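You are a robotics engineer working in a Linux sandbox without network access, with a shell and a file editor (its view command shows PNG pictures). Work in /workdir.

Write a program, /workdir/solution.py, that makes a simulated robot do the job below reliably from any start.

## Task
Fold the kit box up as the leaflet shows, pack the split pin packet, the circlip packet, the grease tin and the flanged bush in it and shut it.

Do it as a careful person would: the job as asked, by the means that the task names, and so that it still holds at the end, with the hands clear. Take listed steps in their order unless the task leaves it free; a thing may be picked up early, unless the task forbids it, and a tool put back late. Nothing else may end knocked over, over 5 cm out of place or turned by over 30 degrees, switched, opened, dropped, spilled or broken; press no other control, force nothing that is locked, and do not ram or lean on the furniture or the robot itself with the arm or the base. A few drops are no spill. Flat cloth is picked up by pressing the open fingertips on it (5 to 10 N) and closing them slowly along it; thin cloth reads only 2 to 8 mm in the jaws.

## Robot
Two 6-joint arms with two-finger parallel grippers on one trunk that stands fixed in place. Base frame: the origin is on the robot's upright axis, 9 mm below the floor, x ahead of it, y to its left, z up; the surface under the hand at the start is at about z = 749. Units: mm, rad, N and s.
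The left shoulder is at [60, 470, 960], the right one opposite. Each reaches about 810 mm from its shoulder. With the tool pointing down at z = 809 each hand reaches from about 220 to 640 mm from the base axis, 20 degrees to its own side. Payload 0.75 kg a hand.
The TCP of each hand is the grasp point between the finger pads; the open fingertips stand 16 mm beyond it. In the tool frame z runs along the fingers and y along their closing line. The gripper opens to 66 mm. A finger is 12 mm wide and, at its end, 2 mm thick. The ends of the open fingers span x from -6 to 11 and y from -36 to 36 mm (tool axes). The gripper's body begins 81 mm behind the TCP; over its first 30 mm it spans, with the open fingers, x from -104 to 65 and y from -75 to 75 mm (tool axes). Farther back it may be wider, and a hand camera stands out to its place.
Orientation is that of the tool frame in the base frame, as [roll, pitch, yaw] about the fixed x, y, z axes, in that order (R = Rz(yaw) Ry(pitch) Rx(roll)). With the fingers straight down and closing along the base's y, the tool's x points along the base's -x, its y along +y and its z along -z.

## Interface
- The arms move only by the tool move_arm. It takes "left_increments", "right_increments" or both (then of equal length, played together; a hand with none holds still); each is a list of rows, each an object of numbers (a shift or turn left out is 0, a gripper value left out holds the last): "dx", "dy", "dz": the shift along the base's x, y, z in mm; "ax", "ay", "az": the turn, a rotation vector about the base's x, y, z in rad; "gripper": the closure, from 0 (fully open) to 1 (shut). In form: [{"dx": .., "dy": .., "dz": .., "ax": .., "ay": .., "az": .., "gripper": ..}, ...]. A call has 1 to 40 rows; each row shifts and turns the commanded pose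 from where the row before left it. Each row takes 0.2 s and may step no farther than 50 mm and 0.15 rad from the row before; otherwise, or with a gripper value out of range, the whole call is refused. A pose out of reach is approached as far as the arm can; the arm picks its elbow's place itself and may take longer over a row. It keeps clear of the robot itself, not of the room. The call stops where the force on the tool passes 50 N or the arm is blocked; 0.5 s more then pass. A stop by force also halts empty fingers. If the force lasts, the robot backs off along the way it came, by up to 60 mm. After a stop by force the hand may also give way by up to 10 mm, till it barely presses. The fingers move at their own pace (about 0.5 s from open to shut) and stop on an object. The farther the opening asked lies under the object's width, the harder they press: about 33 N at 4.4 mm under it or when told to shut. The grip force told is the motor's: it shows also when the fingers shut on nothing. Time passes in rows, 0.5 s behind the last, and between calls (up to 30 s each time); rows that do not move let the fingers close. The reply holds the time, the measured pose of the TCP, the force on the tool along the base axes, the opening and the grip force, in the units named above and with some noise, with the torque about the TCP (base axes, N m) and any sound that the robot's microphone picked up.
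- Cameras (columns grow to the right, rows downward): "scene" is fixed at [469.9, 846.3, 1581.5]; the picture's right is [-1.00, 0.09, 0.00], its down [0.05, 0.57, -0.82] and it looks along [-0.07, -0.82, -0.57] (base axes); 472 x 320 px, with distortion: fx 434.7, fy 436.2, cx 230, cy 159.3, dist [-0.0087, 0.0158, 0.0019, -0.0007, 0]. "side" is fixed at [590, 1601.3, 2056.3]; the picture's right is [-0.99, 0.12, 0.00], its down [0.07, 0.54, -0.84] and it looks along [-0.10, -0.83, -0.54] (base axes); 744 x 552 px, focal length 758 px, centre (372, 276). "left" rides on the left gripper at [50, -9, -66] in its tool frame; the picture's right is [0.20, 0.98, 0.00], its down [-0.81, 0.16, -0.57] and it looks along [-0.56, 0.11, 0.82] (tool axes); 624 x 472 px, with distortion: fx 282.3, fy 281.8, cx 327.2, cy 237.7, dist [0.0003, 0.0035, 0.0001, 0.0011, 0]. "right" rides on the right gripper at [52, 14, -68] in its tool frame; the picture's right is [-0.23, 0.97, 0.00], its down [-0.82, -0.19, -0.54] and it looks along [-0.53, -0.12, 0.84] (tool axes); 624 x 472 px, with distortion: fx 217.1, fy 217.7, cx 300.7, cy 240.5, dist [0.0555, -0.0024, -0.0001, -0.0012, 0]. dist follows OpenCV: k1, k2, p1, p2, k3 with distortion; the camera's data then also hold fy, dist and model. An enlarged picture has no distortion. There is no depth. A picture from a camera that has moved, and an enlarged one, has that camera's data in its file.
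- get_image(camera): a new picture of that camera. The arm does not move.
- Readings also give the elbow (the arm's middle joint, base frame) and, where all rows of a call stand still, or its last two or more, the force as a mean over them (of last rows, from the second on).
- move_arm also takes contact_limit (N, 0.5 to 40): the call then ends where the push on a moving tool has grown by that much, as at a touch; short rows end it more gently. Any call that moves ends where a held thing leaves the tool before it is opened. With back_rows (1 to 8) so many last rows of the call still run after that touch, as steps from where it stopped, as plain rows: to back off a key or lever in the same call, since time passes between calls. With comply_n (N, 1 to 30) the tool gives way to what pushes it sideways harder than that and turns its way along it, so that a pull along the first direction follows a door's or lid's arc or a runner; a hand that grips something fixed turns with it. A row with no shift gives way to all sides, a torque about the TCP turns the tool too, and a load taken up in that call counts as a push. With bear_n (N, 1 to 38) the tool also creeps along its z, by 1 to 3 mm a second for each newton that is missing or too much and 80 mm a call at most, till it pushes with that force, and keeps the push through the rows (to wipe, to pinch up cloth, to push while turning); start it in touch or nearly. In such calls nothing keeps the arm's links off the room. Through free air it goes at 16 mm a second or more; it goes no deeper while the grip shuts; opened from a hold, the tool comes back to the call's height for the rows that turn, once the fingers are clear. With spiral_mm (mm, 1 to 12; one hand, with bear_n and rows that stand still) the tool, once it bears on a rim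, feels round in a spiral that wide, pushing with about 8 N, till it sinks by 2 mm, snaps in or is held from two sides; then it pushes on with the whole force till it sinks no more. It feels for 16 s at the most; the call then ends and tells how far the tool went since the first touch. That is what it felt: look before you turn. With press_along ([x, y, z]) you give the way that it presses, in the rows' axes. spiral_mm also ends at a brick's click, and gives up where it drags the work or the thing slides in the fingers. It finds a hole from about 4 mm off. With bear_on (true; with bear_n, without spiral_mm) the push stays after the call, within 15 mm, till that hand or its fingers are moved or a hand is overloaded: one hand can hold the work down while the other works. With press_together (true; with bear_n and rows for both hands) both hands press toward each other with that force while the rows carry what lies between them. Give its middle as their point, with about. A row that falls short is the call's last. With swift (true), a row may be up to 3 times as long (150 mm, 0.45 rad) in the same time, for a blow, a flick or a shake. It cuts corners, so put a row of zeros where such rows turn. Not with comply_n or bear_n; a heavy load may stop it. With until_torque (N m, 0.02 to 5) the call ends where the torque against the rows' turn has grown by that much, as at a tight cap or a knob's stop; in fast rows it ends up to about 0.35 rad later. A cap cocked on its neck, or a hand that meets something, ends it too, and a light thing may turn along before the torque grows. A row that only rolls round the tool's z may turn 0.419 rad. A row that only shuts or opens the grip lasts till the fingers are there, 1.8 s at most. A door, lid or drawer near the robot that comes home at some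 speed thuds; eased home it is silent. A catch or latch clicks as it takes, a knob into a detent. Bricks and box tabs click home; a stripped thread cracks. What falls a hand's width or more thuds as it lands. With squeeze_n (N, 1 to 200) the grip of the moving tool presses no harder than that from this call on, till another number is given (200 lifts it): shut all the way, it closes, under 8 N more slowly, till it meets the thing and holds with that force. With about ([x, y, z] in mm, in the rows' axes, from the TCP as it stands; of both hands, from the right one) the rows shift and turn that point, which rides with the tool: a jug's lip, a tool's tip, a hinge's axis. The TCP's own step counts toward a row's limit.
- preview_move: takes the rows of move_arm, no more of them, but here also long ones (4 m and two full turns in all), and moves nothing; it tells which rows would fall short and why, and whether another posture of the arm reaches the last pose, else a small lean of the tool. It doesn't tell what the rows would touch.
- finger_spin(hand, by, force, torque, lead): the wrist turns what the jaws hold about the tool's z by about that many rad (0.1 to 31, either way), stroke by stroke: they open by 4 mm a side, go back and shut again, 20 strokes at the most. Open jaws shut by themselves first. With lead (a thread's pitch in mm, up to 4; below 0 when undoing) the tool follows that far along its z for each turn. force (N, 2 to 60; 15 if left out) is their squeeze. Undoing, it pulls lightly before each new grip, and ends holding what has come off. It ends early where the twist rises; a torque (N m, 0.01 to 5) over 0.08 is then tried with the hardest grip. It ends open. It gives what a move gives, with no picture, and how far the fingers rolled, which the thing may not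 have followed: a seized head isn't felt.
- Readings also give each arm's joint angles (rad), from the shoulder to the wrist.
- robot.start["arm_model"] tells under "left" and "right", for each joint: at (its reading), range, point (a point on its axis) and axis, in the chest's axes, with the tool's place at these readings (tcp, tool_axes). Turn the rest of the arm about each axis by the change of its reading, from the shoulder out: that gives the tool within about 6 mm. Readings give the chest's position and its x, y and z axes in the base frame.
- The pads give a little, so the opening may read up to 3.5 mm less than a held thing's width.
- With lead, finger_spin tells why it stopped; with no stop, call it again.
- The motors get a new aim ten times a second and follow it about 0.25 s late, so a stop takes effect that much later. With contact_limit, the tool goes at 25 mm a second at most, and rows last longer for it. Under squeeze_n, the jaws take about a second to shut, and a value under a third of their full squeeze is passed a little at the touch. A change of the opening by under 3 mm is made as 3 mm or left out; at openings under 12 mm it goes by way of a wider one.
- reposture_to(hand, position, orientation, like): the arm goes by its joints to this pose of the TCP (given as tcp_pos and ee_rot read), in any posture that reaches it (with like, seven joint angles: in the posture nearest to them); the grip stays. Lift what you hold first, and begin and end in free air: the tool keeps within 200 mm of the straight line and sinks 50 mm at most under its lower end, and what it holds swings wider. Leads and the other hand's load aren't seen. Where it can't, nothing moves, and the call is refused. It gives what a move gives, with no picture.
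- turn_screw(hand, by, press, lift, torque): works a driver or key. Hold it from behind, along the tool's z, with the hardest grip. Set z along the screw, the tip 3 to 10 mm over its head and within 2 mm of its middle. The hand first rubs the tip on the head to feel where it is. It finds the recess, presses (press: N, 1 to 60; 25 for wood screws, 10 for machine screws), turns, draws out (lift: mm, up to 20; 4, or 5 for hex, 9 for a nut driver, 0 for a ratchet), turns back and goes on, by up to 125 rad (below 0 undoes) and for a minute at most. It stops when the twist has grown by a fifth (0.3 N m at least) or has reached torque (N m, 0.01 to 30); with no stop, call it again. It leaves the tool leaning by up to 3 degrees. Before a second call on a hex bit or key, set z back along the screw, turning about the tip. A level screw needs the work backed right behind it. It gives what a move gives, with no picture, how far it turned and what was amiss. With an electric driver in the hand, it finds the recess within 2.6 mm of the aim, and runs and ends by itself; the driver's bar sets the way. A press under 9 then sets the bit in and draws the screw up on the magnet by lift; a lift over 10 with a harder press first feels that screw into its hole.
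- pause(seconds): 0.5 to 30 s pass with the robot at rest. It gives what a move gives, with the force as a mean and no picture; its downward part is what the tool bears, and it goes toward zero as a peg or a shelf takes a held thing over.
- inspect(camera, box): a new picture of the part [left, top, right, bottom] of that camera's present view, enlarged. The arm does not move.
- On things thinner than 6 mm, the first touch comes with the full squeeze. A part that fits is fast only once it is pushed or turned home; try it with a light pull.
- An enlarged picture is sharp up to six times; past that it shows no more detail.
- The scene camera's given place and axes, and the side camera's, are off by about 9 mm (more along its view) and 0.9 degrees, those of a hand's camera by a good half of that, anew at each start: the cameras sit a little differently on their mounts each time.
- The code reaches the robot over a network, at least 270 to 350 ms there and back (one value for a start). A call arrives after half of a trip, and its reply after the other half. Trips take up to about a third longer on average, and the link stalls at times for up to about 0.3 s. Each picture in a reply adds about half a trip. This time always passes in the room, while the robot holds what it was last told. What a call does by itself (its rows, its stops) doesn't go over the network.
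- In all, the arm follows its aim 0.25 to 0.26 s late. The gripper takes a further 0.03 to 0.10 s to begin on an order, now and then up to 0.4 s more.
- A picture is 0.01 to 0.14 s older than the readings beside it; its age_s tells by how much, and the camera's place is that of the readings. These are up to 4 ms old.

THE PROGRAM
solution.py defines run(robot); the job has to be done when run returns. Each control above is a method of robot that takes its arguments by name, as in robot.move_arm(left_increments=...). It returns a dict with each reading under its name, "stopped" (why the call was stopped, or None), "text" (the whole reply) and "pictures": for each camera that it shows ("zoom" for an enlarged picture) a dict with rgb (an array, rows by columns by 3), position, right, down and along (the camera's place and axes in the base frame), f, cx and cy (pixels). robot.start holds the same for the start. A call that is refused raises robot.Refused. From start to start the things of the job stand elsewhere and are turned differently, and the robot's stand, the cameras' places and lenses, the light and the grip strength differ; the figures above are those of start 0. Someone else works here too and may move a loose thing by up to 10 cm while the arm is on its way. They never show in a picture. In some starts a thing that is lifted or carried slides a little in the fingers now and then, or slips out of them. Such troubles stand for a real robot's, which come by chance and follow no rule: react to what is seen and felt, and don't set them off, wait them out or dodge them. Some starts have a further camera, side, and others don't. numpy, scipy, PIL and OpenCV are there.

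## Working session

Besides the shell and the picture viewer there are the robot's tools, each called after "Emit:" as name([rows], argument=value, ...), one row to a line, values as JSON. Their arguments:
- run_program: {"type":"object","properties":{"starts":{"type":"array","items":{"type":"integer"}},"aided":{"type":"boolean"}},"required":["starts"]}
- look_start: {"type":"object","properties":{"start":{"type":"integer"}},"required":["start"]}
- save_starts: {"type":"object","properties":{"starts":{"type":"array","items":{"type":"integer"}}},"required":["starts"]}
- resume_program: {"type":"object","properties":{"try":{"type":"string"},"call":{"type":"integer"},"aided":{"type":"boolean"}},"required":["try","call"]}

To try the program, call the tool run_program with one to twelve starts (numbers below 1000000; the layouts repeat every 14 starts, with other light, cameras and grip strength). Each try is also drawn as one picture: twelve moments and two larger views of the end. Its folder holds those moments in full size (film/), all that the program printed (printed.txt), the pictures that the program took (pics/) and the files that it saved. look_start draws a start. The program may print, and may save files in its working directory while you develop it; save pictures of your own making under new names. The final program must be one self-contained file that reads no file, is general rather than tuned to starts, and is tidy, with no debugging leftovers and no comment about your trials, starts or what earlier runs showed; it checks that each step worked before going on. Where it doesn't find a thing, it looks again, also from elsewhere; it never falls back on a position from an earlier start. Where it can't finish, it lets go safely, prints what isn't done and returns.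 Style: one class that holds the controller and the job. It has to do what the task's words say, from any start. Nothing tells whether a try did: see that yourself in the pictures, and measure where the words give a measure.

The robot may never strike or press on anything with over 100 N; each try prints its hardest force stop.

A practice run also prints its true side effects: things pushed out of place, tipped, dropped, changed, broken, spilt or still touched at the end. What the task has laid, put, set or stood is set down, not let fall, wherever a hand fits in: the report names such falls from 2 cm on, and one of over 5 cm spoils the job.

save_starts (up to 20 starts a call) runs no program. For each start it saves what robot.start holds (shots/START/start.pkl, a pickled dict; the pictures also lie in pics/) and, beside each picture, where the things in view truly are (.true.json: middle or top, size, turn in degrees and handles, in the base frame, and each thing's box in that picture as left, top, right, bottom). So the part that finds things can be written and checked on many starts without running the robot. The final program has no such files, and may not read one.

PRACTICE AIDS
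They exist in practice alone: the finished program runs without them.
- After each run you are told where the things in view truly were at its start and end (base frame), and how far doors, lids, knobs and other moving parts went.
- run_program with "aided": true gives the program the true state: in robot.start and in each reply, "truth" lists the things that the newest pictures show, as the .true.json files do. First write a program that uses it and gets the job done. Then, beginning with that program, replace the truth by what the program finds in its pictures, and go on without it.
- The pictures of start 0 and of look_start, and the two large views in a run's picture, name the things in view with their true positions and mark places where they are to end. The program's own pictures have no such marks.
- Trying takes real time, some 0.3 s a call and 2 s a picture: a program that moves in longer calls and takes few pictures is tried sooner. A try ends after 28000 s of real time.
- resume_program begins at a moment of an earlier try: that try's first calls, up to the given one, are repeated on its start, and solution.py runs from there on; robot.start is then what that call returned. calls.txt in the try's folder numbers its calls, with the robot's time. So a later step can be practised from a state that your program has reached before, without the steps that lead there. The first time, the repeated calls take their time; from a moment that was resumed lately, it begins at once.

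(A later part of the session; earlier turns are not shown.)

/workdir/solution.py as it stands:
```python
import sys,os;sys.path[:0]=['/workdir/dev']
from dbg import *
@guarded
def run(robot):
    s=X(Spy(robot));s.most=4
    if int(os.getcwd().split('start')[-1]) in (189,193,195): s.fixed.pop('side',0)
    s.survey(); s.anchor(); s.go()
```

```bash
cd /workdir; sed -n 830,1243p dev/job.py
```

```text
        cost += self.crowding(boxes, 18) ** 2 / 8
        boxes, cost = boxes[cost.argsort()[:400]], np.sort(cost)[:400]
        cost += 3 * np.max([self.crowding(np.array([blend(self.box, box, share) for box in boxes]), 0) for share in (.3, .6)], 0)
        cost += np.random.default_rng(0).uniform(0, 4 * self.attempt, len(cost))
        least = cost.min()
        for count in range(20):
            box, loss = boxes[cost.argmin()], (cost.min() - least) / 8
            if best[0] > 6 - loss - count / 2 or np.isinf(loss):
                break
            room = self.rehearse(action, box)
            self.tried.append((round(cost.min()), round(max(room, -99))))  # dev
            best = max(best, (min(room, 8) - loss, box), key=lambda entry: entry[0])
            cost[self.apart(boxes, box) < 20] = np.inf
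        return best[1]

    @staticmethod
    def apart(boxes, box):
        return norm((boxes - box)[..., :2, 3], axis=-1) + 150 * norm((boxes - box)[..., :2, 0], axis=-1)

    def relocate(self, target):
        for _ in range(4):
            gap = self.apart(self.box, target)
            if gap < 12:
                return
            self.note('move to', target[:2, 3], round(deg(heading(target))), self.tried)
            self.clear(LEFT)
            if max(self.fold['side', 1], self.fold['side', -1], self.fold['wing', 1]) > 60:
                self.carry(target)
            else:
                self.shift(target)
                if self.apart(self.box, target) > max(.6 * gap, 25):
                    self.fold_wing(('wing', 1))

    def map_things(self, tray=True):
        """The points that the hands keep clear of."""
        self.things = put(self.leaflet, [LEAFLET * [x, up, up] for x in np.linspace(-1, 1, 19) for up in np.linspace(0, 1, 14)])
        if tray:
            filled = np.r_[border(TRAY, 10)[0] + 9 * EZ, lattice([(-84, 84), (-102, 102), (18, 18)], 21)]
            self.things = np.r_[self.things, put(self.tray, filled)]

    def survey(self):
        """Calibrates the arms and the cameras on the flat blank, and finds the tray and the leaflet."""
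        shots, zero, mount = [self.shoot(hand) for hand in HANDS], dict(self.zero), dict(self.mount)
        self.swing(LEFT, self.rest[LEFT])
        for left in (2, 1, 0):
            try:
                self.find_blank()
                self.take_stock(shots + self.calibrate())
                break
            except RuntimeError as error:
                if not left:
                    raise
                print(f'survey: {error}')
                self.zero, self.mount = dict(zero), dict(mount)
                shots = list(self.look_round())
        self.find_rests()
        for camera in list(self.fixed):
            shot = self.shoot(camera, put(self.box, (0, 50, 0)), 240)
            if self.align(shot, .04):
                self.fixed[camera] = shot['pose']
            else:
                print('no fit', camera)  # dev
                del self.fixed[camera]

    def look_round(self):
        for hand, side in HANDS.items():
            for waist in (1, .6, .2):
                self.swing(hand, np.array([side * waist, -.2, 1.5, 0, 1.75, 0]))
                yield self.shoot(hand)
            self.swing(hand, self.rest[hand])

    def find_rests(self):
        """Turns each resting arm out of the fixed cameras' view of the box."""
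        marks, eyes = put(self.box, lattice([(-150, 150), (-170, 290), (0, 0)], 60)), [eye[:3, 3] for eye in self.fixed.values()]
        for hand, side in HANDS.items():
            options = []
            for waist in np.linspace(self.rest[hand][0], -.25 * side, 4):
                q = np.r_[waist, self.rest[hand][1:]]
                cloud = self.arm_cloud(hand, q)[:, None]
                hidden = sum((norm(np.cross(cloud - eye, unit(marks - eye)), axis=2).min(0) < 40).mean() for eye in eyes)
                if not options or self.room(hand, q, OPEN, self.things, ())[0] > 30:
                    options.append((hidden + .05 * len(options), q))
            self.rest[hand] = min(options, key=lambda option: option[0])[1]
            self.swing(hand, self.rest[hand])

    def take_stock(self, shots):
        for shot in shots:
            shot['pose'] = self.tip_at(shot['name'], shot['q']) @ inv(TIP) @ self.mount[shot['name']]
        taken = [(put(self.box, (0, y, 0)), 185) for y in (-100, 0, 100, 200)]
        self.leaflet, self.tray = self.find_leaflet(shots), self.find_tray(shots, self.box, 550, taken)
        if self.leaflet is None or self.tray is None:
            raise RuntimeError('the tray or the leaflet is not to be seen')
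        self.edge = pose(rz(heading(self.box + self.tray + self.leaflet)), put(self.box, (0, -178, 0)))
        self.parts, self.packed = [], {}
        self.map_things()

    # ------------------------------------------------------------------ packing

    def parts_on(self, where, shot):
        """The parts that a picture shows in the box, on the tray, or on the tray and the bench round it."""
        ground, outside = raised(self.tray, TRAY_FLOOR), (np.abs(GRID) - TRAY)[..., :2].max(2)
        zones = [outside < 2]
        if where == 'box':
            ground, zones = raised(self.box, CARD), [(np.abs(GRID - 3 * EY) < (99, 65, 1)).all(2)]
        elif where == 'bench':
            card = cv2.resize(cv2.dilate(self.shadow(shot, self.fold).astype('u1'), disc(1)), shot['free'].shape[::-1])
            shot, zones = dict(shot, free=shot['free'] * (1 - card)), [outside < 9, outside > -7]
        parts = [dict(part, where=where) for part in self.find_parts(shot, ground, zones)]
        return [part for part in parts if part['frame'][0, 3] > 190 and self.margins(part['frame'][None], np.zeros((1, 3)))['leaflet'] > 10]

    def hover(self, hand, place, distance, view=0):
        """A picture of a place from above; the views differ in how the hand is turned."""
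        def path(lean, roll):
            return [pose(self.pointing(hand, place, lean, 0, roll), place) @ pose(place=(distance / 6, 0, -distance))]
        self.clear(OTHER[hand])
        options = ranked(costs(range(0, 41, 5), .2), costs(range(-90, 91, 30), .06, (0, 60, -60)[view % 3]))
        self.reach(hand, path(*self.choose(hand, path, options))[0], OPEN, 0)
        return self.shoot(hand)

    @staticmethod
    def near(part, others, gap=15):
        return [other for other in others if norm((other['frame'] - part['frame'])[:2, 3]) < gap]

    def nearest(self, place):
        return min(HANDS, key=lambda hand: norm(place - self.shoulder[hand]))

    def scan(self):
        """Finds the parts that are still to be packed: on the tray, on the bench or astray in the box."""
        place, missing = self.tray[:3, 3], len(SLOTS) - len(self.packed)
        shot = self.hover(self.nearest(place), place, 290, self.attempt)
        self.log('scan', [shot])
        tray = self.find_tray([shot], self.tray, 300)
        self.tray = self.tray if tray is None else tray
        parts = sorted(self.parts_on('tray', shot), key=lambda part: (not part['round'], norm(part['frame'][:2, 3])))
        if len(parts) < missing:
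            between = .6 * place + .4 * self.box[:3, 3]
            astray = [part for part in self.parts_on('bench', self.hover(self.nearest(between), between, 290, self.attempt))
                      + self.parts_on('bench', shot) if not self.near(part, parts, 25)]
            parts += sorted(astray, key=lambda part: norm(part['frame'][:3, 3] - between))[:1]
            inside = self.parts_on('box', self.hover(RIGHT, self.box[:3, 3], 220, self.attempt))
            parts[:0] = [part for part in inside if len(inside) > len(self.packed) and not self.near(part, self.packed_parts())]
        self.parts = parts[:missing]
        if not parts:
            raise RuntimeError('no part is to be seen')
        self.note('scan', round(self.share, 2), [(part['frame'][:2, 3].round(), part['sides'].round(), part['round'], part['where']) for part in self.parts])

    def packed_parts(self):
        return [dict(part, frame=self.box @ part['frame']) for part in self.packed.values()]

    @staticmethod
    def part_cloud(part):
        ring = border(part['sides'] / 2, 4)[0]
        return put(part['frame'], (unit(ring) * part['sides'][1] / 2 if part['round'] else ring) + PART_HEIGHT * EZ)

    def ferry(self, part, hands):
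        """The hand, and its poses, that best take a part from where it lies to a free place in the box."""
        others = [self.part_cloud(other) for other in self.parts[1:] + self.packed_parts()]
        card, plans, spare = np.concatenate([self.card_cloud(), *others]), [], self.spare
        free = [slot for slot in range(len(SLOTS)) if slot not in self.packed]
        free = [slot for slot in free if (slot < 2) == part['round']] or free
        places = {(slot, shift): abs(shift) / 9 + slot % 2 * (6 if slot < 2 else 0)
                  for slot in free for shift in ((0,) if slot < 2 else (0, 9, 18, -9))}

        def opening(skew):
            return min((part['sides'][0] + 12) / np.cos(rad(skew)) + abs(skew) / 6, OPEN)

        def take(twist, skew, tilt, lean):
            tip = part['frame'] @ pose(rz(rad(twist + skew))) @ held((0, 0, 0), tilt, 1, lean)
            ends = put(inv(self.tray) @ tip, [(x, y * opening(skew), 0) for x in (-6, 6) for y in (-.5, .5)])
            outside = (np.abs(ends) - TRAY)[:, :2].max(1)
            ground = np.where((-11 < outside) & (outside < 20), 11, TRAY_FLOOR)
            tip = raised(tip, max((ground + 2 - ends[:, 2]).max(), 5))
            return [tip, backed(tip, 90), raised(tip, 70)]

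        def leave(place, twist, tilt, lean):
            spot = np.r_[SLOTS[place[0]], CARD] + place[1] * EY
            tip = self.box @ pose(rz(rad(twist)), spot) @ held((0, 0, 7 + abs(tilt) / 4), tilt, 1, lean)
            return [tip, raised(tip, 70)]
        twists, skews = (range(0, 360, 30), (0,)) if part['round'] else ((0, 180), (-12, 0, 12))
        grips = ranked(costs(twists), costs(skews, .3), costs(range(-15, 16, 5), .6), costs(range(-40, 41, 5), .2))
        grips = [(cost, grip) for cost, grip in grips
                 if take(*grip)[0][2, 3] - self.box[2, 3] + .38 * abs(grip[2]) - .07 * abs(grip[3]) < TRAY_FLOOR + PART_HEIGHT - 1]
        for hand in hands:
            self.spare, rigid = 18, self.arm_cloud(OTHER[hand], self.rest[OTHER[hand]])
            try:
                _, skew, tilt, lean = first = self.choose(hand, take, grips, opening(0), rigid, card)
                turns = (0, -15, 15, -30, 30, -45, 45) if part['round'] else (0, -6, 6)
                options = ranked(places, {half + twist + skew / 4: abs(twist) / turns[-1] for half in (0, 180) for twist in turns},
                                 costs(range(tilt - 10, tilt + 11, 5), .5, tilt), costs(range(lean - 20, lean + 21, 5), .3, lean))
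                last = self.choose(hand, leave, options, opening(0) - 4, rigid, card, 0)
            except RuntimeError:
                continue
            start, end = take(*first)[0], leave(*last)[0]
            low = put(end @ inv(start) @ part['frame'], border(part['sides'] / 2, 10)[0])[:, 2].min() - self.box[2, 3] - CARD
            plans.append((self.spare - np.abs(first[1:]) @ (.3, .6, .2), self.spare, hand, start, raised(end, -low), opening(skew), skew, last[0][0]))
        if not plans:
            raise RuntimeError('no hand can take the part to the box')
        _, least, *plan = max(plans, key=lambda plan: plan[0])
        self.spare = min(spare, least)
        return plan

    def holds(self, hand):
        return self.now[hand + '_gripper_width'] > 10

    def grasp(self, hand, part, take, width, skew):
        """Shuts the fingers on a part; one that is caught askew is turned where it lies and taken anew."""
        self.reach(hand, raised(take, 25), width, 0)
        self.move(hand, take, speed=30, free=False)
        self.move(hand, width=0, free=False)
        self.wait(1)
        self.tell('grip', hand)
        caught = self.now[hand + '_gripper_width']
        if skew and caught > part['sides'][0] + 3.5:
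            angle = np.sign(skew) * min(2.6 * (caught + 2 - part['sides'][0]), 28)
            self.move(hand, pose(rz(rad(angle)) @ take[:3, :3], take[:3, 3]), speed=20, free=False)
            if self.now[hand + '_gripper_width'] > caught - 4:
                self.move(hand, width=width, free=False)
            self.move(hand, take, speed=20, free=False)
            self.move(hand, width=0, free=False)
            self.wait(1)
            self.tell('grip', hand)

    def transfer(self, hand, take, leave):
        """Lays a part down at a pose given in the box; if the hand does not get down there, it brings the part back."""
        for target in (self.box @ leave, take):
            if self.holds(hand):
                self.move(hand, raised(self.wanted(hand), 30), speed=50, push=(0, 0, 0), free=False)
            if self.holds(hand):
                self.reach(hand, raised(target, 55), 0, 15)
            if self.holds(hand) and target is not take:
                self.look()
                target = self.box @ leave
                self.move(hand, raised(target, 50))
            if not self.holds(hand):
                raise RuntimeError('the part is not in the fingers')
            self.move(hand, target, speed=25, push=-2 * EZ)
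            self.tell('laid', hand)
            if (self.tip(hand) - target)[2, 3] < 12:
                break
        self.move(hand, width=self.now[hand + '_gripper_width'] + 8, push=(0, 0, 0), free=False)
        self.move(hand, raised(target, 75), speed=60)
        if target is take:
            raise RuntimeError('the part did not go into the box')

    def draw_near(self, part):
        """Drags a part by its top toward the nearer hand."""
        start = put(part['frame'], (0, 0, PART_HEIGHT + 3))
        hand = self.nearest(start)
        end = start + 110 * unit((self.shoulder[hand] - start) * [1, 1, 0])
        if part['where'] == 'tray':
            end = put(self.tray, np.clip(put(inv(self.tray), end), np.r_[50 - TRAY[:2], 0], np.r_[TRAY[:2] - 50, 50]))

        def path(lean, roll):
            tips = [pose(self.pointing(hand, start, lean, 0, roll), place) for place in (start, end)]
            return [*tips, raised(tips[0], 50)]
        self.clear(OTHER[hand])
        tips = path(*self.choose(hand, path, ranked(costs(range(0, 61, 10), .1), costs((0, 180))), 20, card=self.card_cloud()))
        self.press(hand, tips[0], 20, 4)
        self.move(hand, tips[1], speed=40)
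        self.tell('drawn', hand)
        self.lift(hand)

    def topple(self, hand, part):
        """Tips a part that stands on edge over till it falls flat."""
        def path(twist, side, lean):
            edge = part['frame'] @ pose(rz(rad(twist))) @ pose(place=9 * side * EX)
            tips = [edge @ pose(ry(rad(side * tilt))) @ held((-9 * side, 0, 28), 0, 1, lean) for tilt in (0, 20, 40)]
            return [*tips, backed(tips[-1], 60), raised(tips[0], 50)]
        tips = path(*self.choose(hand, path, ranked(costs((0, 180)), FLIPS, costs(range(-40, 41, 10), .2)), 40, card=self.card_cloud()))
        self.squeeze = 8
        self.reach(hand, tips[0], 50)
        self.move(hand, width=0, free=False)
        self.move(hand, *tips[1:3], speed=25, free=False)
        self.move(hand, width=28, free=False)
        self.move(hand, tips[3], speed=40)

    def pack(self):
        part = self.parts[0]
        if part['where'] == 'box' and self.attempt > 2:
            return self.count_in(part, min(set(range(len(SLOTS))) - set(self.packed),
                                           key=lambda slot: norm(put(self.box, (*SLOTS[slot], 0)) - part['frame'][:3, 3])))
        self.map_things(tray=False)
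        try:
            hand, take, *_ = self.ferry(part, HANDS)
        except RuntimeError:
            if self.dry or part['where'] == 'box':
                raise
            self.parts = []
            return self.draw_near(part)
        if self.dry:
            return
        self.clear(OTHER[hand])
        self.squeeze = 12 if part['round'] else 9
        self.reach(hand, backed(take, 90), OPEN, 0)
        shot = self.shoot(hand)
        self.log('near', [shot])
        near = self.near(part, self.parts_on(part['where'], shot), 25)
        if not near and self.attempt < 2:
            raise RuntimeError('the part is not where it was')
        near = near or [part]
        if near[0]['whole'] and near[0]['sides'][0] < 26 and self.attempt < 4:
            self.parts = []
            return self.topple(hand, near[0])
        if near[0]['whole']:
            part = dict(near[0], round=part['round'], frame=pose(part['frame'][:3, :3], near[0]['frame'][:3, 3]) if part['round'] else near[0]['frame'])
        self.note('part', part['frame'][:2, 3], part['sides'], near[0]['whole'])
        hand, take, leave, width, skew, slot = self.ferry(part, [hand])
        self.grasp(hand, part, take, width, skew)
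        leave = inv(self.box) @ leave
        self.transfer(hand, take, leave)
        self.move(hand, width=OPEN)
        shot, part = self.shoot(hand), dict(part, frame=self.box @ leave @ inv(take) @ part['frame'])
        self.log('laid', [shot])
        near = self.near(part, self.parts_on('box', shot), 20) or self.near(part, self.parts_on('box', self.hover(RIGHT, self.box[:3, 3], 220)), 20)
        if not near:
            raise RuntimeError('the part is not seen in the box')
        self.note('seen', put(inv(self.box), near[0]['frame'][:3, 3]), near[0]['sides'])
        self.count_in(dict(part, frame=near[0]['frame']), slot)

    def count_in(self, part, slot):
        self.packed, self.parts = {**self.packed, slot: dict(part, frame=inv(self.box) @ part['frame'])}, self.parts[1:]

    # ------------------------------------------------------------------ the whole job

    def let_go(self):
        """Frees the hands, last the one that holds the box down."""
        for hand in sorted(HANDS, key=self.pressing):
            width = min(self.now[hand + '_gripper_width'] + (15 if self.fast or hand == LEFT else OPEN), OPEN)
            for way in (backed(raised(self.tip(hand), 25), 35), raised(self.tip(hand), 50)):
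                try:
                    self.move(hand, self.tip(hand), push=(0, 0, 0), free=False)
                    self.move(hand, raised(self.wanted(hand), 5), width=width, free=False)
                    self.move(hand, way, speed=40)
                    break
                except (RuntimeError, self.robot.Refused) as error:
                    print(f'letting go: {error}')

    def review(self):
        """Takes the hands away and sees anew how the box stands."""
        self.let_go()
        self.parts = []
        self.map_things()
        self.look()
        for hand in HANDS:
            self.clear(hand)
        shots = self.glance() + [self.hover(RIGHT, put(self.box, (0, 60, 30)), 240)]
        self.refit(shots)

    def work(self):
        """Goes on with the first step that is not done, and returns the names of those left."""
        steps, tries, upset = self.steps(), [], False
        while True:
            try:
                if upset:
                    self.review()
                left = [step for step in steps if not step[3]()]
                if not left or tries.count(left[0][0]) == 8:
                    return [step[0] for step in left]
                name, action = left[0][:2]
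                self.attempt, upset = tries.count(name), False
                tries.append(name)
                self.begin(steps.index(left[0]), name)
                if action is type(self).pack and not self.parts:
                    self.scan()
                self.relocate(self.best_place(left))
                action(self)
                self.map_things()
            except (RuntimeError, ValueError, self.robot.Refused) as error:
                print(f'{tries[-1]}: {error}')
                if upset:
                    return [step[0] for step in steps if not step[3]()]
                upset = True

    def run(self):
        left = ['find the box, the tray and the leaflet']
        try:
            self.survey()
            left = self.work()
            if left:
                self.let_go()
            for hand in HANDS:
                self.clear(hand)
        except (RuntimeError, self.robot.Refused) as error:
            print(error)
        print('Not done: ' + ', '.join(left) if left else 'The box is folded, packed and shut.')

    def steps(self):
        """The job: for each step its name, its action, where it wants the box, and its check."""
        def panel(name, action, angle, *wishes):
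            return (f"fold the {'right' if name[1] > 0 else 'left'} {name[0]}", lambda job: action(job, name), wishes,
                    lambda: self.fold[name] > angle)
        kind = type(self)
        return [
            panel(('side', 1), kind.fold_side, 68, ('platform', 150, 10, 225), ('platform', 146, -128, 190), (RIGHT, 0, 0, -500)),
            panel(('side', -1), kind.fold_side, 68, (RIGHT, -150, 0, -565), ('tray', -150, 0, 40), ('platform', 110, -128, 190)),
            panel(('back ear', 1), kind.fold_ear, 62, ('platform', 110, 68, 280), ('platform', -80, -100, 280), (LEFT, -80, -100, -650)),
            panel(('back ear', -1), kind.fold_ear, 62, (RIGHT, -110, 68, -530), ('platform', -80, -100, 290), (LEFT, -80, -100, -650)),
            panel(('front ear', 1), kind.fold_ear, 62, ('platform', 110, -68, 272), (LEFT, -80, -100, -670)),
            panel(('front ear', -1), kind.fold_ear, 62, (RIGHT, -110, -68, -530), ('platform', -40, -160, 280), (LEFT, -80, -160, -650)),
            ('crease the front wall', kind.start_front,
             [('platform', 96, -165, 194), ('platform', -120, -200, 280), ('edge', 0, -175, 0), (RIGHT, 0, -145, -565), (LEFT, -85, -150, -675)],
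             lambda: sum(self.fold[name] for name in FRONT) > 24),
            ('lock the front wall', kind.fold_front,
             [('platform', 96, -165, 198), ('platform', -120, -200, 245), (LEFT, -80, 0, -750), (RIGHT, 40, -70, -540)],
             lambda: 'front' in self.fast),
            panel(('wing', 1), kind.fold_wing, 87, ('platform', 138, 200, 260), (RIGHT, 0, 200, -440), ('leaflet', 138, 200, 70)),
            panel(('wing', -1), kind.fold_wing, 87, (RIGHT, -138, 200, -560), ('tray', -138, 200, 40), ('leaflet', -138, 200, 70)),
            ('raise the back wall', kind.raise_back,
             [(RIGHT, 0, 294, -560), ('leaflet', 0, 294, 70), (LEFT, -100, 0, -690), (LEFT, -400, 0, -740)],
             lambda: self.fold['back'] + self.fold['lid'] > 33),
            *[(f'pack part {count} of 4', kind.pack, [(LEFT, 0, 0, -670)] * (norm(self.tray[:2, 3] - self.shoulder[RIGHT][:2]) > 640).item(),
               lambda count=count: len(self.packed) >= count) for count in (1, 2, 3, 4)],
            ('shut the lid', kind.shut, [(LEFT, -55, -63, -680), ('platform', -55, -180, 230), (RIGHT, 0, 200, -520)],
             lambda: self.fold['back'] + self.fold['lid'] > 174)]
```

```bash
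cd /workdir/tmp; cat build.py; python build.py /workdir/solution.py; cd ..; wc solution.py; python -c "
import solution; print(solution.KitBox)"; python -m pyflakes solution.py 2>&1 | head; cat dev/dbg.py
```

```text
# merges dev/core.py, see.py, job.py into one file with one class: build.py OUT
import re,sys
heads,bodies,attrs=[],[],[]
for n in('core','see','job'):
    t=open(f'/workdir/dev/{n}.py').read();t=re.sub(r'from (core|see) import \*\n+','',t)
    m=re.search(r'^class \w+.*:\n',t,re.M);heads.append(t[:m.start()].rstrip());b=t[m.end():]
    i=re.search(r'^    (def |@|# ---)',b,re.M).start();attrs+=[l for l in b[:i].splitlines() if l.strip() and '"""' not in l];bodies.append(b[i:].rstrip())
t=heads[0]
for h in heads[1:]: t+='\n\n\n'+h
t+='\n\n\nclass KitBox:\n    """Controls the two arms, and folds, packs and shuts the kit box."""\n\n'+'\n'.join(attrs)+'\n\n'+'\n\n'.join(bodies)+'\n\n\ndef run(robot):\n    KitBox(robot).run()\n'
t='\n'.join(l for l in t.split('\n') if not re.match(r'\s*self\.(tell|snap|mark|note|log|begin)\(',l) and not l.endswith('# dev'))
compile(t,'x','exec');open(sys.argv[1],'w').write(t)
print(t.count('\n'),'lines; longest',max(map(len,t.split('\n'))),'; prints',t.count('print('))
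2041 lines; longest 158 ; prints 5
  2041  13734 114890 solution.py
<class 'solution.KitBox'>
python3.13: No module named pyflakes
"""Development helpers: state snapshots for resume_program, truth printing."""
import pickle,numpy as np,cv2,os,glob
from core import *
np.set_printoptions(suppress=True,linewidth=200,precision=1)
NAMES={'front wall':'front','wall top':'top','inner wall':'inner','back wall':'back','lid':'lid','lid flap':'flap'}
for w,s in HANDS.items():
    NAMES.update({w+' side':('side',s),w+' front ear':('front ear',s),w+' back ear':('back ear',s),w+' lid wing':('wing',s)})
def short(k): return k if isinstance(k,str) else 'LR'[k[1]>0]+''.join(w[0] for w in k[0].split())
class Spy:
    def __init__(s,robot): s.r=robot;s.start=robot.start;s.Refused=robot.Refused;s.n=0;s.last=robot.start;s.trace=[]
    def __getattr__(s,name):
        def f(**k):
            s.n+=1;s.last=getattr(s.r,name)(**k)
            s.trace.append((s.n,name,{a:b for a,b in s.last.items() if a!='pictures'}))
            for a in s.last['text'].splitlines():
                if any(w in a.lower() for w in('sound','hear','micro','click','thud')): print('  SOUND',s.n,a[:200])
            return s.last
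        return f
class Dbg:
    def truth(s): return {t['name']:t for t in s.robot.last.get('truth',[])}
    def true_fold(s): return {NAMES[n[8:]]:t['now'] for n,t in s.truth().items() if n[8:] in NAMES}
    def true_box(s):
        b=s.truth().get('kit box');return None if b is None else pose(rz(rad(b['yaw'])),np.array(b['centre'])-[0,0,1.5])
    def note(s,*a):
        if not s.dry or s.__dict__.get('loud'): print('  ',*a)
    def tell(s,tag,*hands):
        if s.dry: return
        o=f'[{s.robot.n}] {tag}:';b=s.truth().get('kit box')
        if b: d=inv(s.box)@s.__dict__.get("off",np.eye(4))@s.true_box();o+=' box%s y%.0f t%s'%(d[:3,3].round().astype(int),deg(np.arctan2(d[1,0],d[0,0])),b['tilt'])
        old=s.__dict__.setdefault('told',{});new={k:v for k,v in s.true_fold().items() if abs(v-old.get(k,0))>1.5};old.update(new)
        o+=' '+' '.join(f'{short(k)}={v:.0f}' for k,v in sorted(new.items(),key=lambda x:short(x[0])))
        for h in hands: o+=f" | {h[0]} {put(inv(s.box),s.tip(h)[:3,3])} e{s.box[:3,:3].T@(s.tip(h)-s.wanted(h))[:3,3]} F{(s.box[:3,:3].T@s.now[h+'_force']).round().astype(int)} w{s.now[h+'_gripper_width']:.0f} g{s.now[h+'_grasp_force']:.0f}"
        print(' '.join(o.split()),flush=True)
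    def mark(s,name):
        if s.dry: return
        pickle.dump(({k:v for k,v in s.__dict__.items() if k!='robot'},s.robot.n),open(f'state_{name}.pkl','wb'));print('MARK',name,s.robot.n,flush=True)
    @classmethod
    def restore(cls,robot,run,name):
        s=cls.__new__(cls);d,n=pickle.load(open(f'/workdir/runs/{run}/state_{name}.pkl','rb'));s.__dict__.update(d);s.robot=Spy(robot);s.robot.n=n;s.__dict__.pop('last',0);return s
    @classmethod
    def find(cls,robot,*runs):
        best=None
        for f in sum([glob.glob(f'/workdir/runs/{r}_start*/state_*.pkl') for r in runs],[]):
            if f.split('/')[-2].split('start')[1]!=os.getcwd().split('start')[-1] and 'start' in os.getcwd(): continue
            now=pickle.load(open(f,'rb'))[0]['now'];e=abs(now['t']-robot.start['t'])/5+sum(norm(np.subtract(now[h+'_tcp_pos'],robot.start[h+'_tcp_pos'])) for h in HANDS)
            if best is None or e<best[0]: best=e,f
        print('  from',best);return cls.restore(robot,best[1].split('/')[-2],best[1].split('state_')[1][:-4])
    def snap(s,tag,cam='scene',at=(0,0,30),r=130):
        if s.dry: return
        sh=s.shoot(cam) if cam in HANDS else s.shoot(cam,put(s.box,at),r);cv2.imwrite(f'v{s.robot.n:03d}_{tag}.png',sh['rgb'][...,::-1]);return sh
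    def at(s,p,z=(0,0,-1),y=(1,0,0)):
        z=unit(z);x=unit(np.cross(y,z));return s.box@pose(np.c_[x,np.cross(z,x),z],p)
    def to(s,h,T,width=None):
        q=s.joints_for(h,T,None);print('  q',h,np.round(q,2).tolist());s.swing(h,q,width)
    def play(s,tracks,free=True):
        super().play(tracks,free)
        if s.dry: return
        with open('lag.pkl','ab') as f:
            for h in tracks:
                q=s.joints(h);ax,pt,T=s.chain(h,q);J=np.cross(ax,(T@TIP)[:3,3]-pt)*1e-3
                pickle.dump(dict(n=s.robot.n,h=h,q=q,e=q-s.solve(h,s.aim[h],q)-s.lag_terms(h,q,0*q)@s.lag[h],d=s.drift[h].copy(),t=J@s.now[h+'_force'],p=s.push[h]),f)
    def upright(s,h,p,bend=.6):
        P=put(s.box,p);d=s.box[:3,:3].T@unit((s.shoulder[h]-P)*[1,1,0])
        for a in range(0,80,3):
            z=lean(a,d)
            if s.joints_for(h,s.at(p,z,np.cross(d,EZ)),None)[2]>bend: return z,np.cross(d,EZ)
def guarded(f):
    def run(robot):
        import sys
        out=sys.stdout;sys.stdout=open('full.txt','w')
        inner(robot)
        sys.stdout.close();sys.stdout=out
        print(''.join([l[:160] for l in open('full.txt') if not l.startswith((' ','[','MARK','STEP','blank','calib'))][-4:]))
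    def inner(robot):
        try: f(robot)
        except Exception as e:
            import traceback;print('ERROR',repr(e),[(x.name,x.lineno) for x in traceback.extract_tb(e.__traceback__)][1:])
    return run
def lean(a,d=(1,0,0)): return -np.cos(rad(a))*EZ-np.sin(rad(a))*unit(d)
from job import *
class X(Dbg,Job):
    trust=True
    def log(s,tag,shots,**k):
        S=[{**{a:b for a,b in x.items() if a not in('tan','hue','light','rgb','free')},'png':cv2.imencode('.png',np.dstack([x['rgb'],x['free'].astype('u1')]))[1]} for x in shots]
        pickle.dump(dict(shots=S,box=s.box,fold=dict(s.fold),tray=s.tray,things=s.truth(),off=s.__dict__.get('off'),**k),open(f'log_{s.robot.n:04d}_{tag}.pkl','wb'))
    def shoot(s,*a,**k):
        sh=super().shoot(*a,**k);s.__dict__.setdefault('T',{}).update(s.truth());return sh
    def fine_box(s,T):
        F={NAMES[n[8:]]:t['now'] for n,t in T.items() if n[8:] in NAMES};fr=s.frames({**s.fold,**F});A=[];B=[]
        if 'kit box' in T: A.append((0,0));B.append(T['kit box']['centre'][:2])
        for n,t in T.items():
            k=NAMES.get(n[8:]);p=k
            while p and p!='floor' and p in F: p=PANELS[p][0]
            if k and p=='floor': A.append(put(fr[PANELS[k][0]],(*PANELS[k][1],1.5))[:2]);B.append(t['pivot'][:2])
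        if len(A)<3: return None,F
        A=np.array(A)@[1,1j];B=np.array(B)@[1,1j];a=np.angle(((B-B.mean())*np.conj(A-A.mean())).sum());c=B.mean()-A.mean()*np.exp(1j*a)
        return pose(rz(a),(c.real,c.imag,s.box[2,3])),F
    def true_box(s):
        b=s.truth().get('kit box');return None if b is None else pose(rz(rad(b['yaw'])),(*b['centre'][:2],s.box[2,3]+b['centre'][2]-s.__dict__.setdefault('z0',b['centre'][2])))
    def anchor(s): s.off=s.box@inv(s.fine_box(s.T)[0]);s.true_box()
    def look(s,expect=(),place=None):
        s.fold.update(expect)
        if place is not None: s.box=place
        if s.dry: return
        shots=s.glance();B,F=s.fine_box(s.T);B=None if B is None else s.off@B
        s.log('look',shots,expect=dict(expect),B=B,F=F)
        share,doubt=s.fit(shots,list(expect));s.judge('look %.2f'%share,B,F)
    def glance(s): s.T={};return super().glance()
    def refit(s,shots):
        B,F=s.fine_box(s.T);B=None if B is None else s.off@B
        s.log('review',shots,expect={},B=B,F=F);super().refit(shots);s.judge('review',B,F)
    def judge(s,o,B,F):
        if B is not None:
            d=inv(B)@s.box
            if s.apart(B,s.box)>5:
                o+=' BADPOSE %s %.1f'%(d[:2,3],deg(heading(d)))
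                if not s.trust: s.box=B
        for k,v in F.items():
            if abs(v-s.fold[k])>6 and k not in s.fast:
                o+=' BAD %s %.0f/%.0f'%(short(k),s.fold[k],v)
                if not s.trust: s.fold[k]=v
        s.robot.last=dict(s.robot.last,truth=list(s.T.values()));s.tell(o)
    def begin(s,k,name):
        print('STEP',k,name,'t=%.0f'%s.now['t'],'call',s.robot.n,flush=True)
        pickle.dump(({k:v for k,v in s.__dict__.items() if k!='robot'},s.robot.n),open(f'state_{s.robot.n}.pkl','wb'))
        if k>=s.__dict__.get('last',99) or s.attempt>=s.__dict__.get('most',9): raise SystemError('enough')
    def go(s):
        left=s.work()
        if left: print('FAILED',left[0]);return
        for h in HANDS: s.clear(h)
        s.mark('end');s.look();print('DONE',{short(k):round(v) for k,v in s.true_fold().items()})
R,L='right','left'
```

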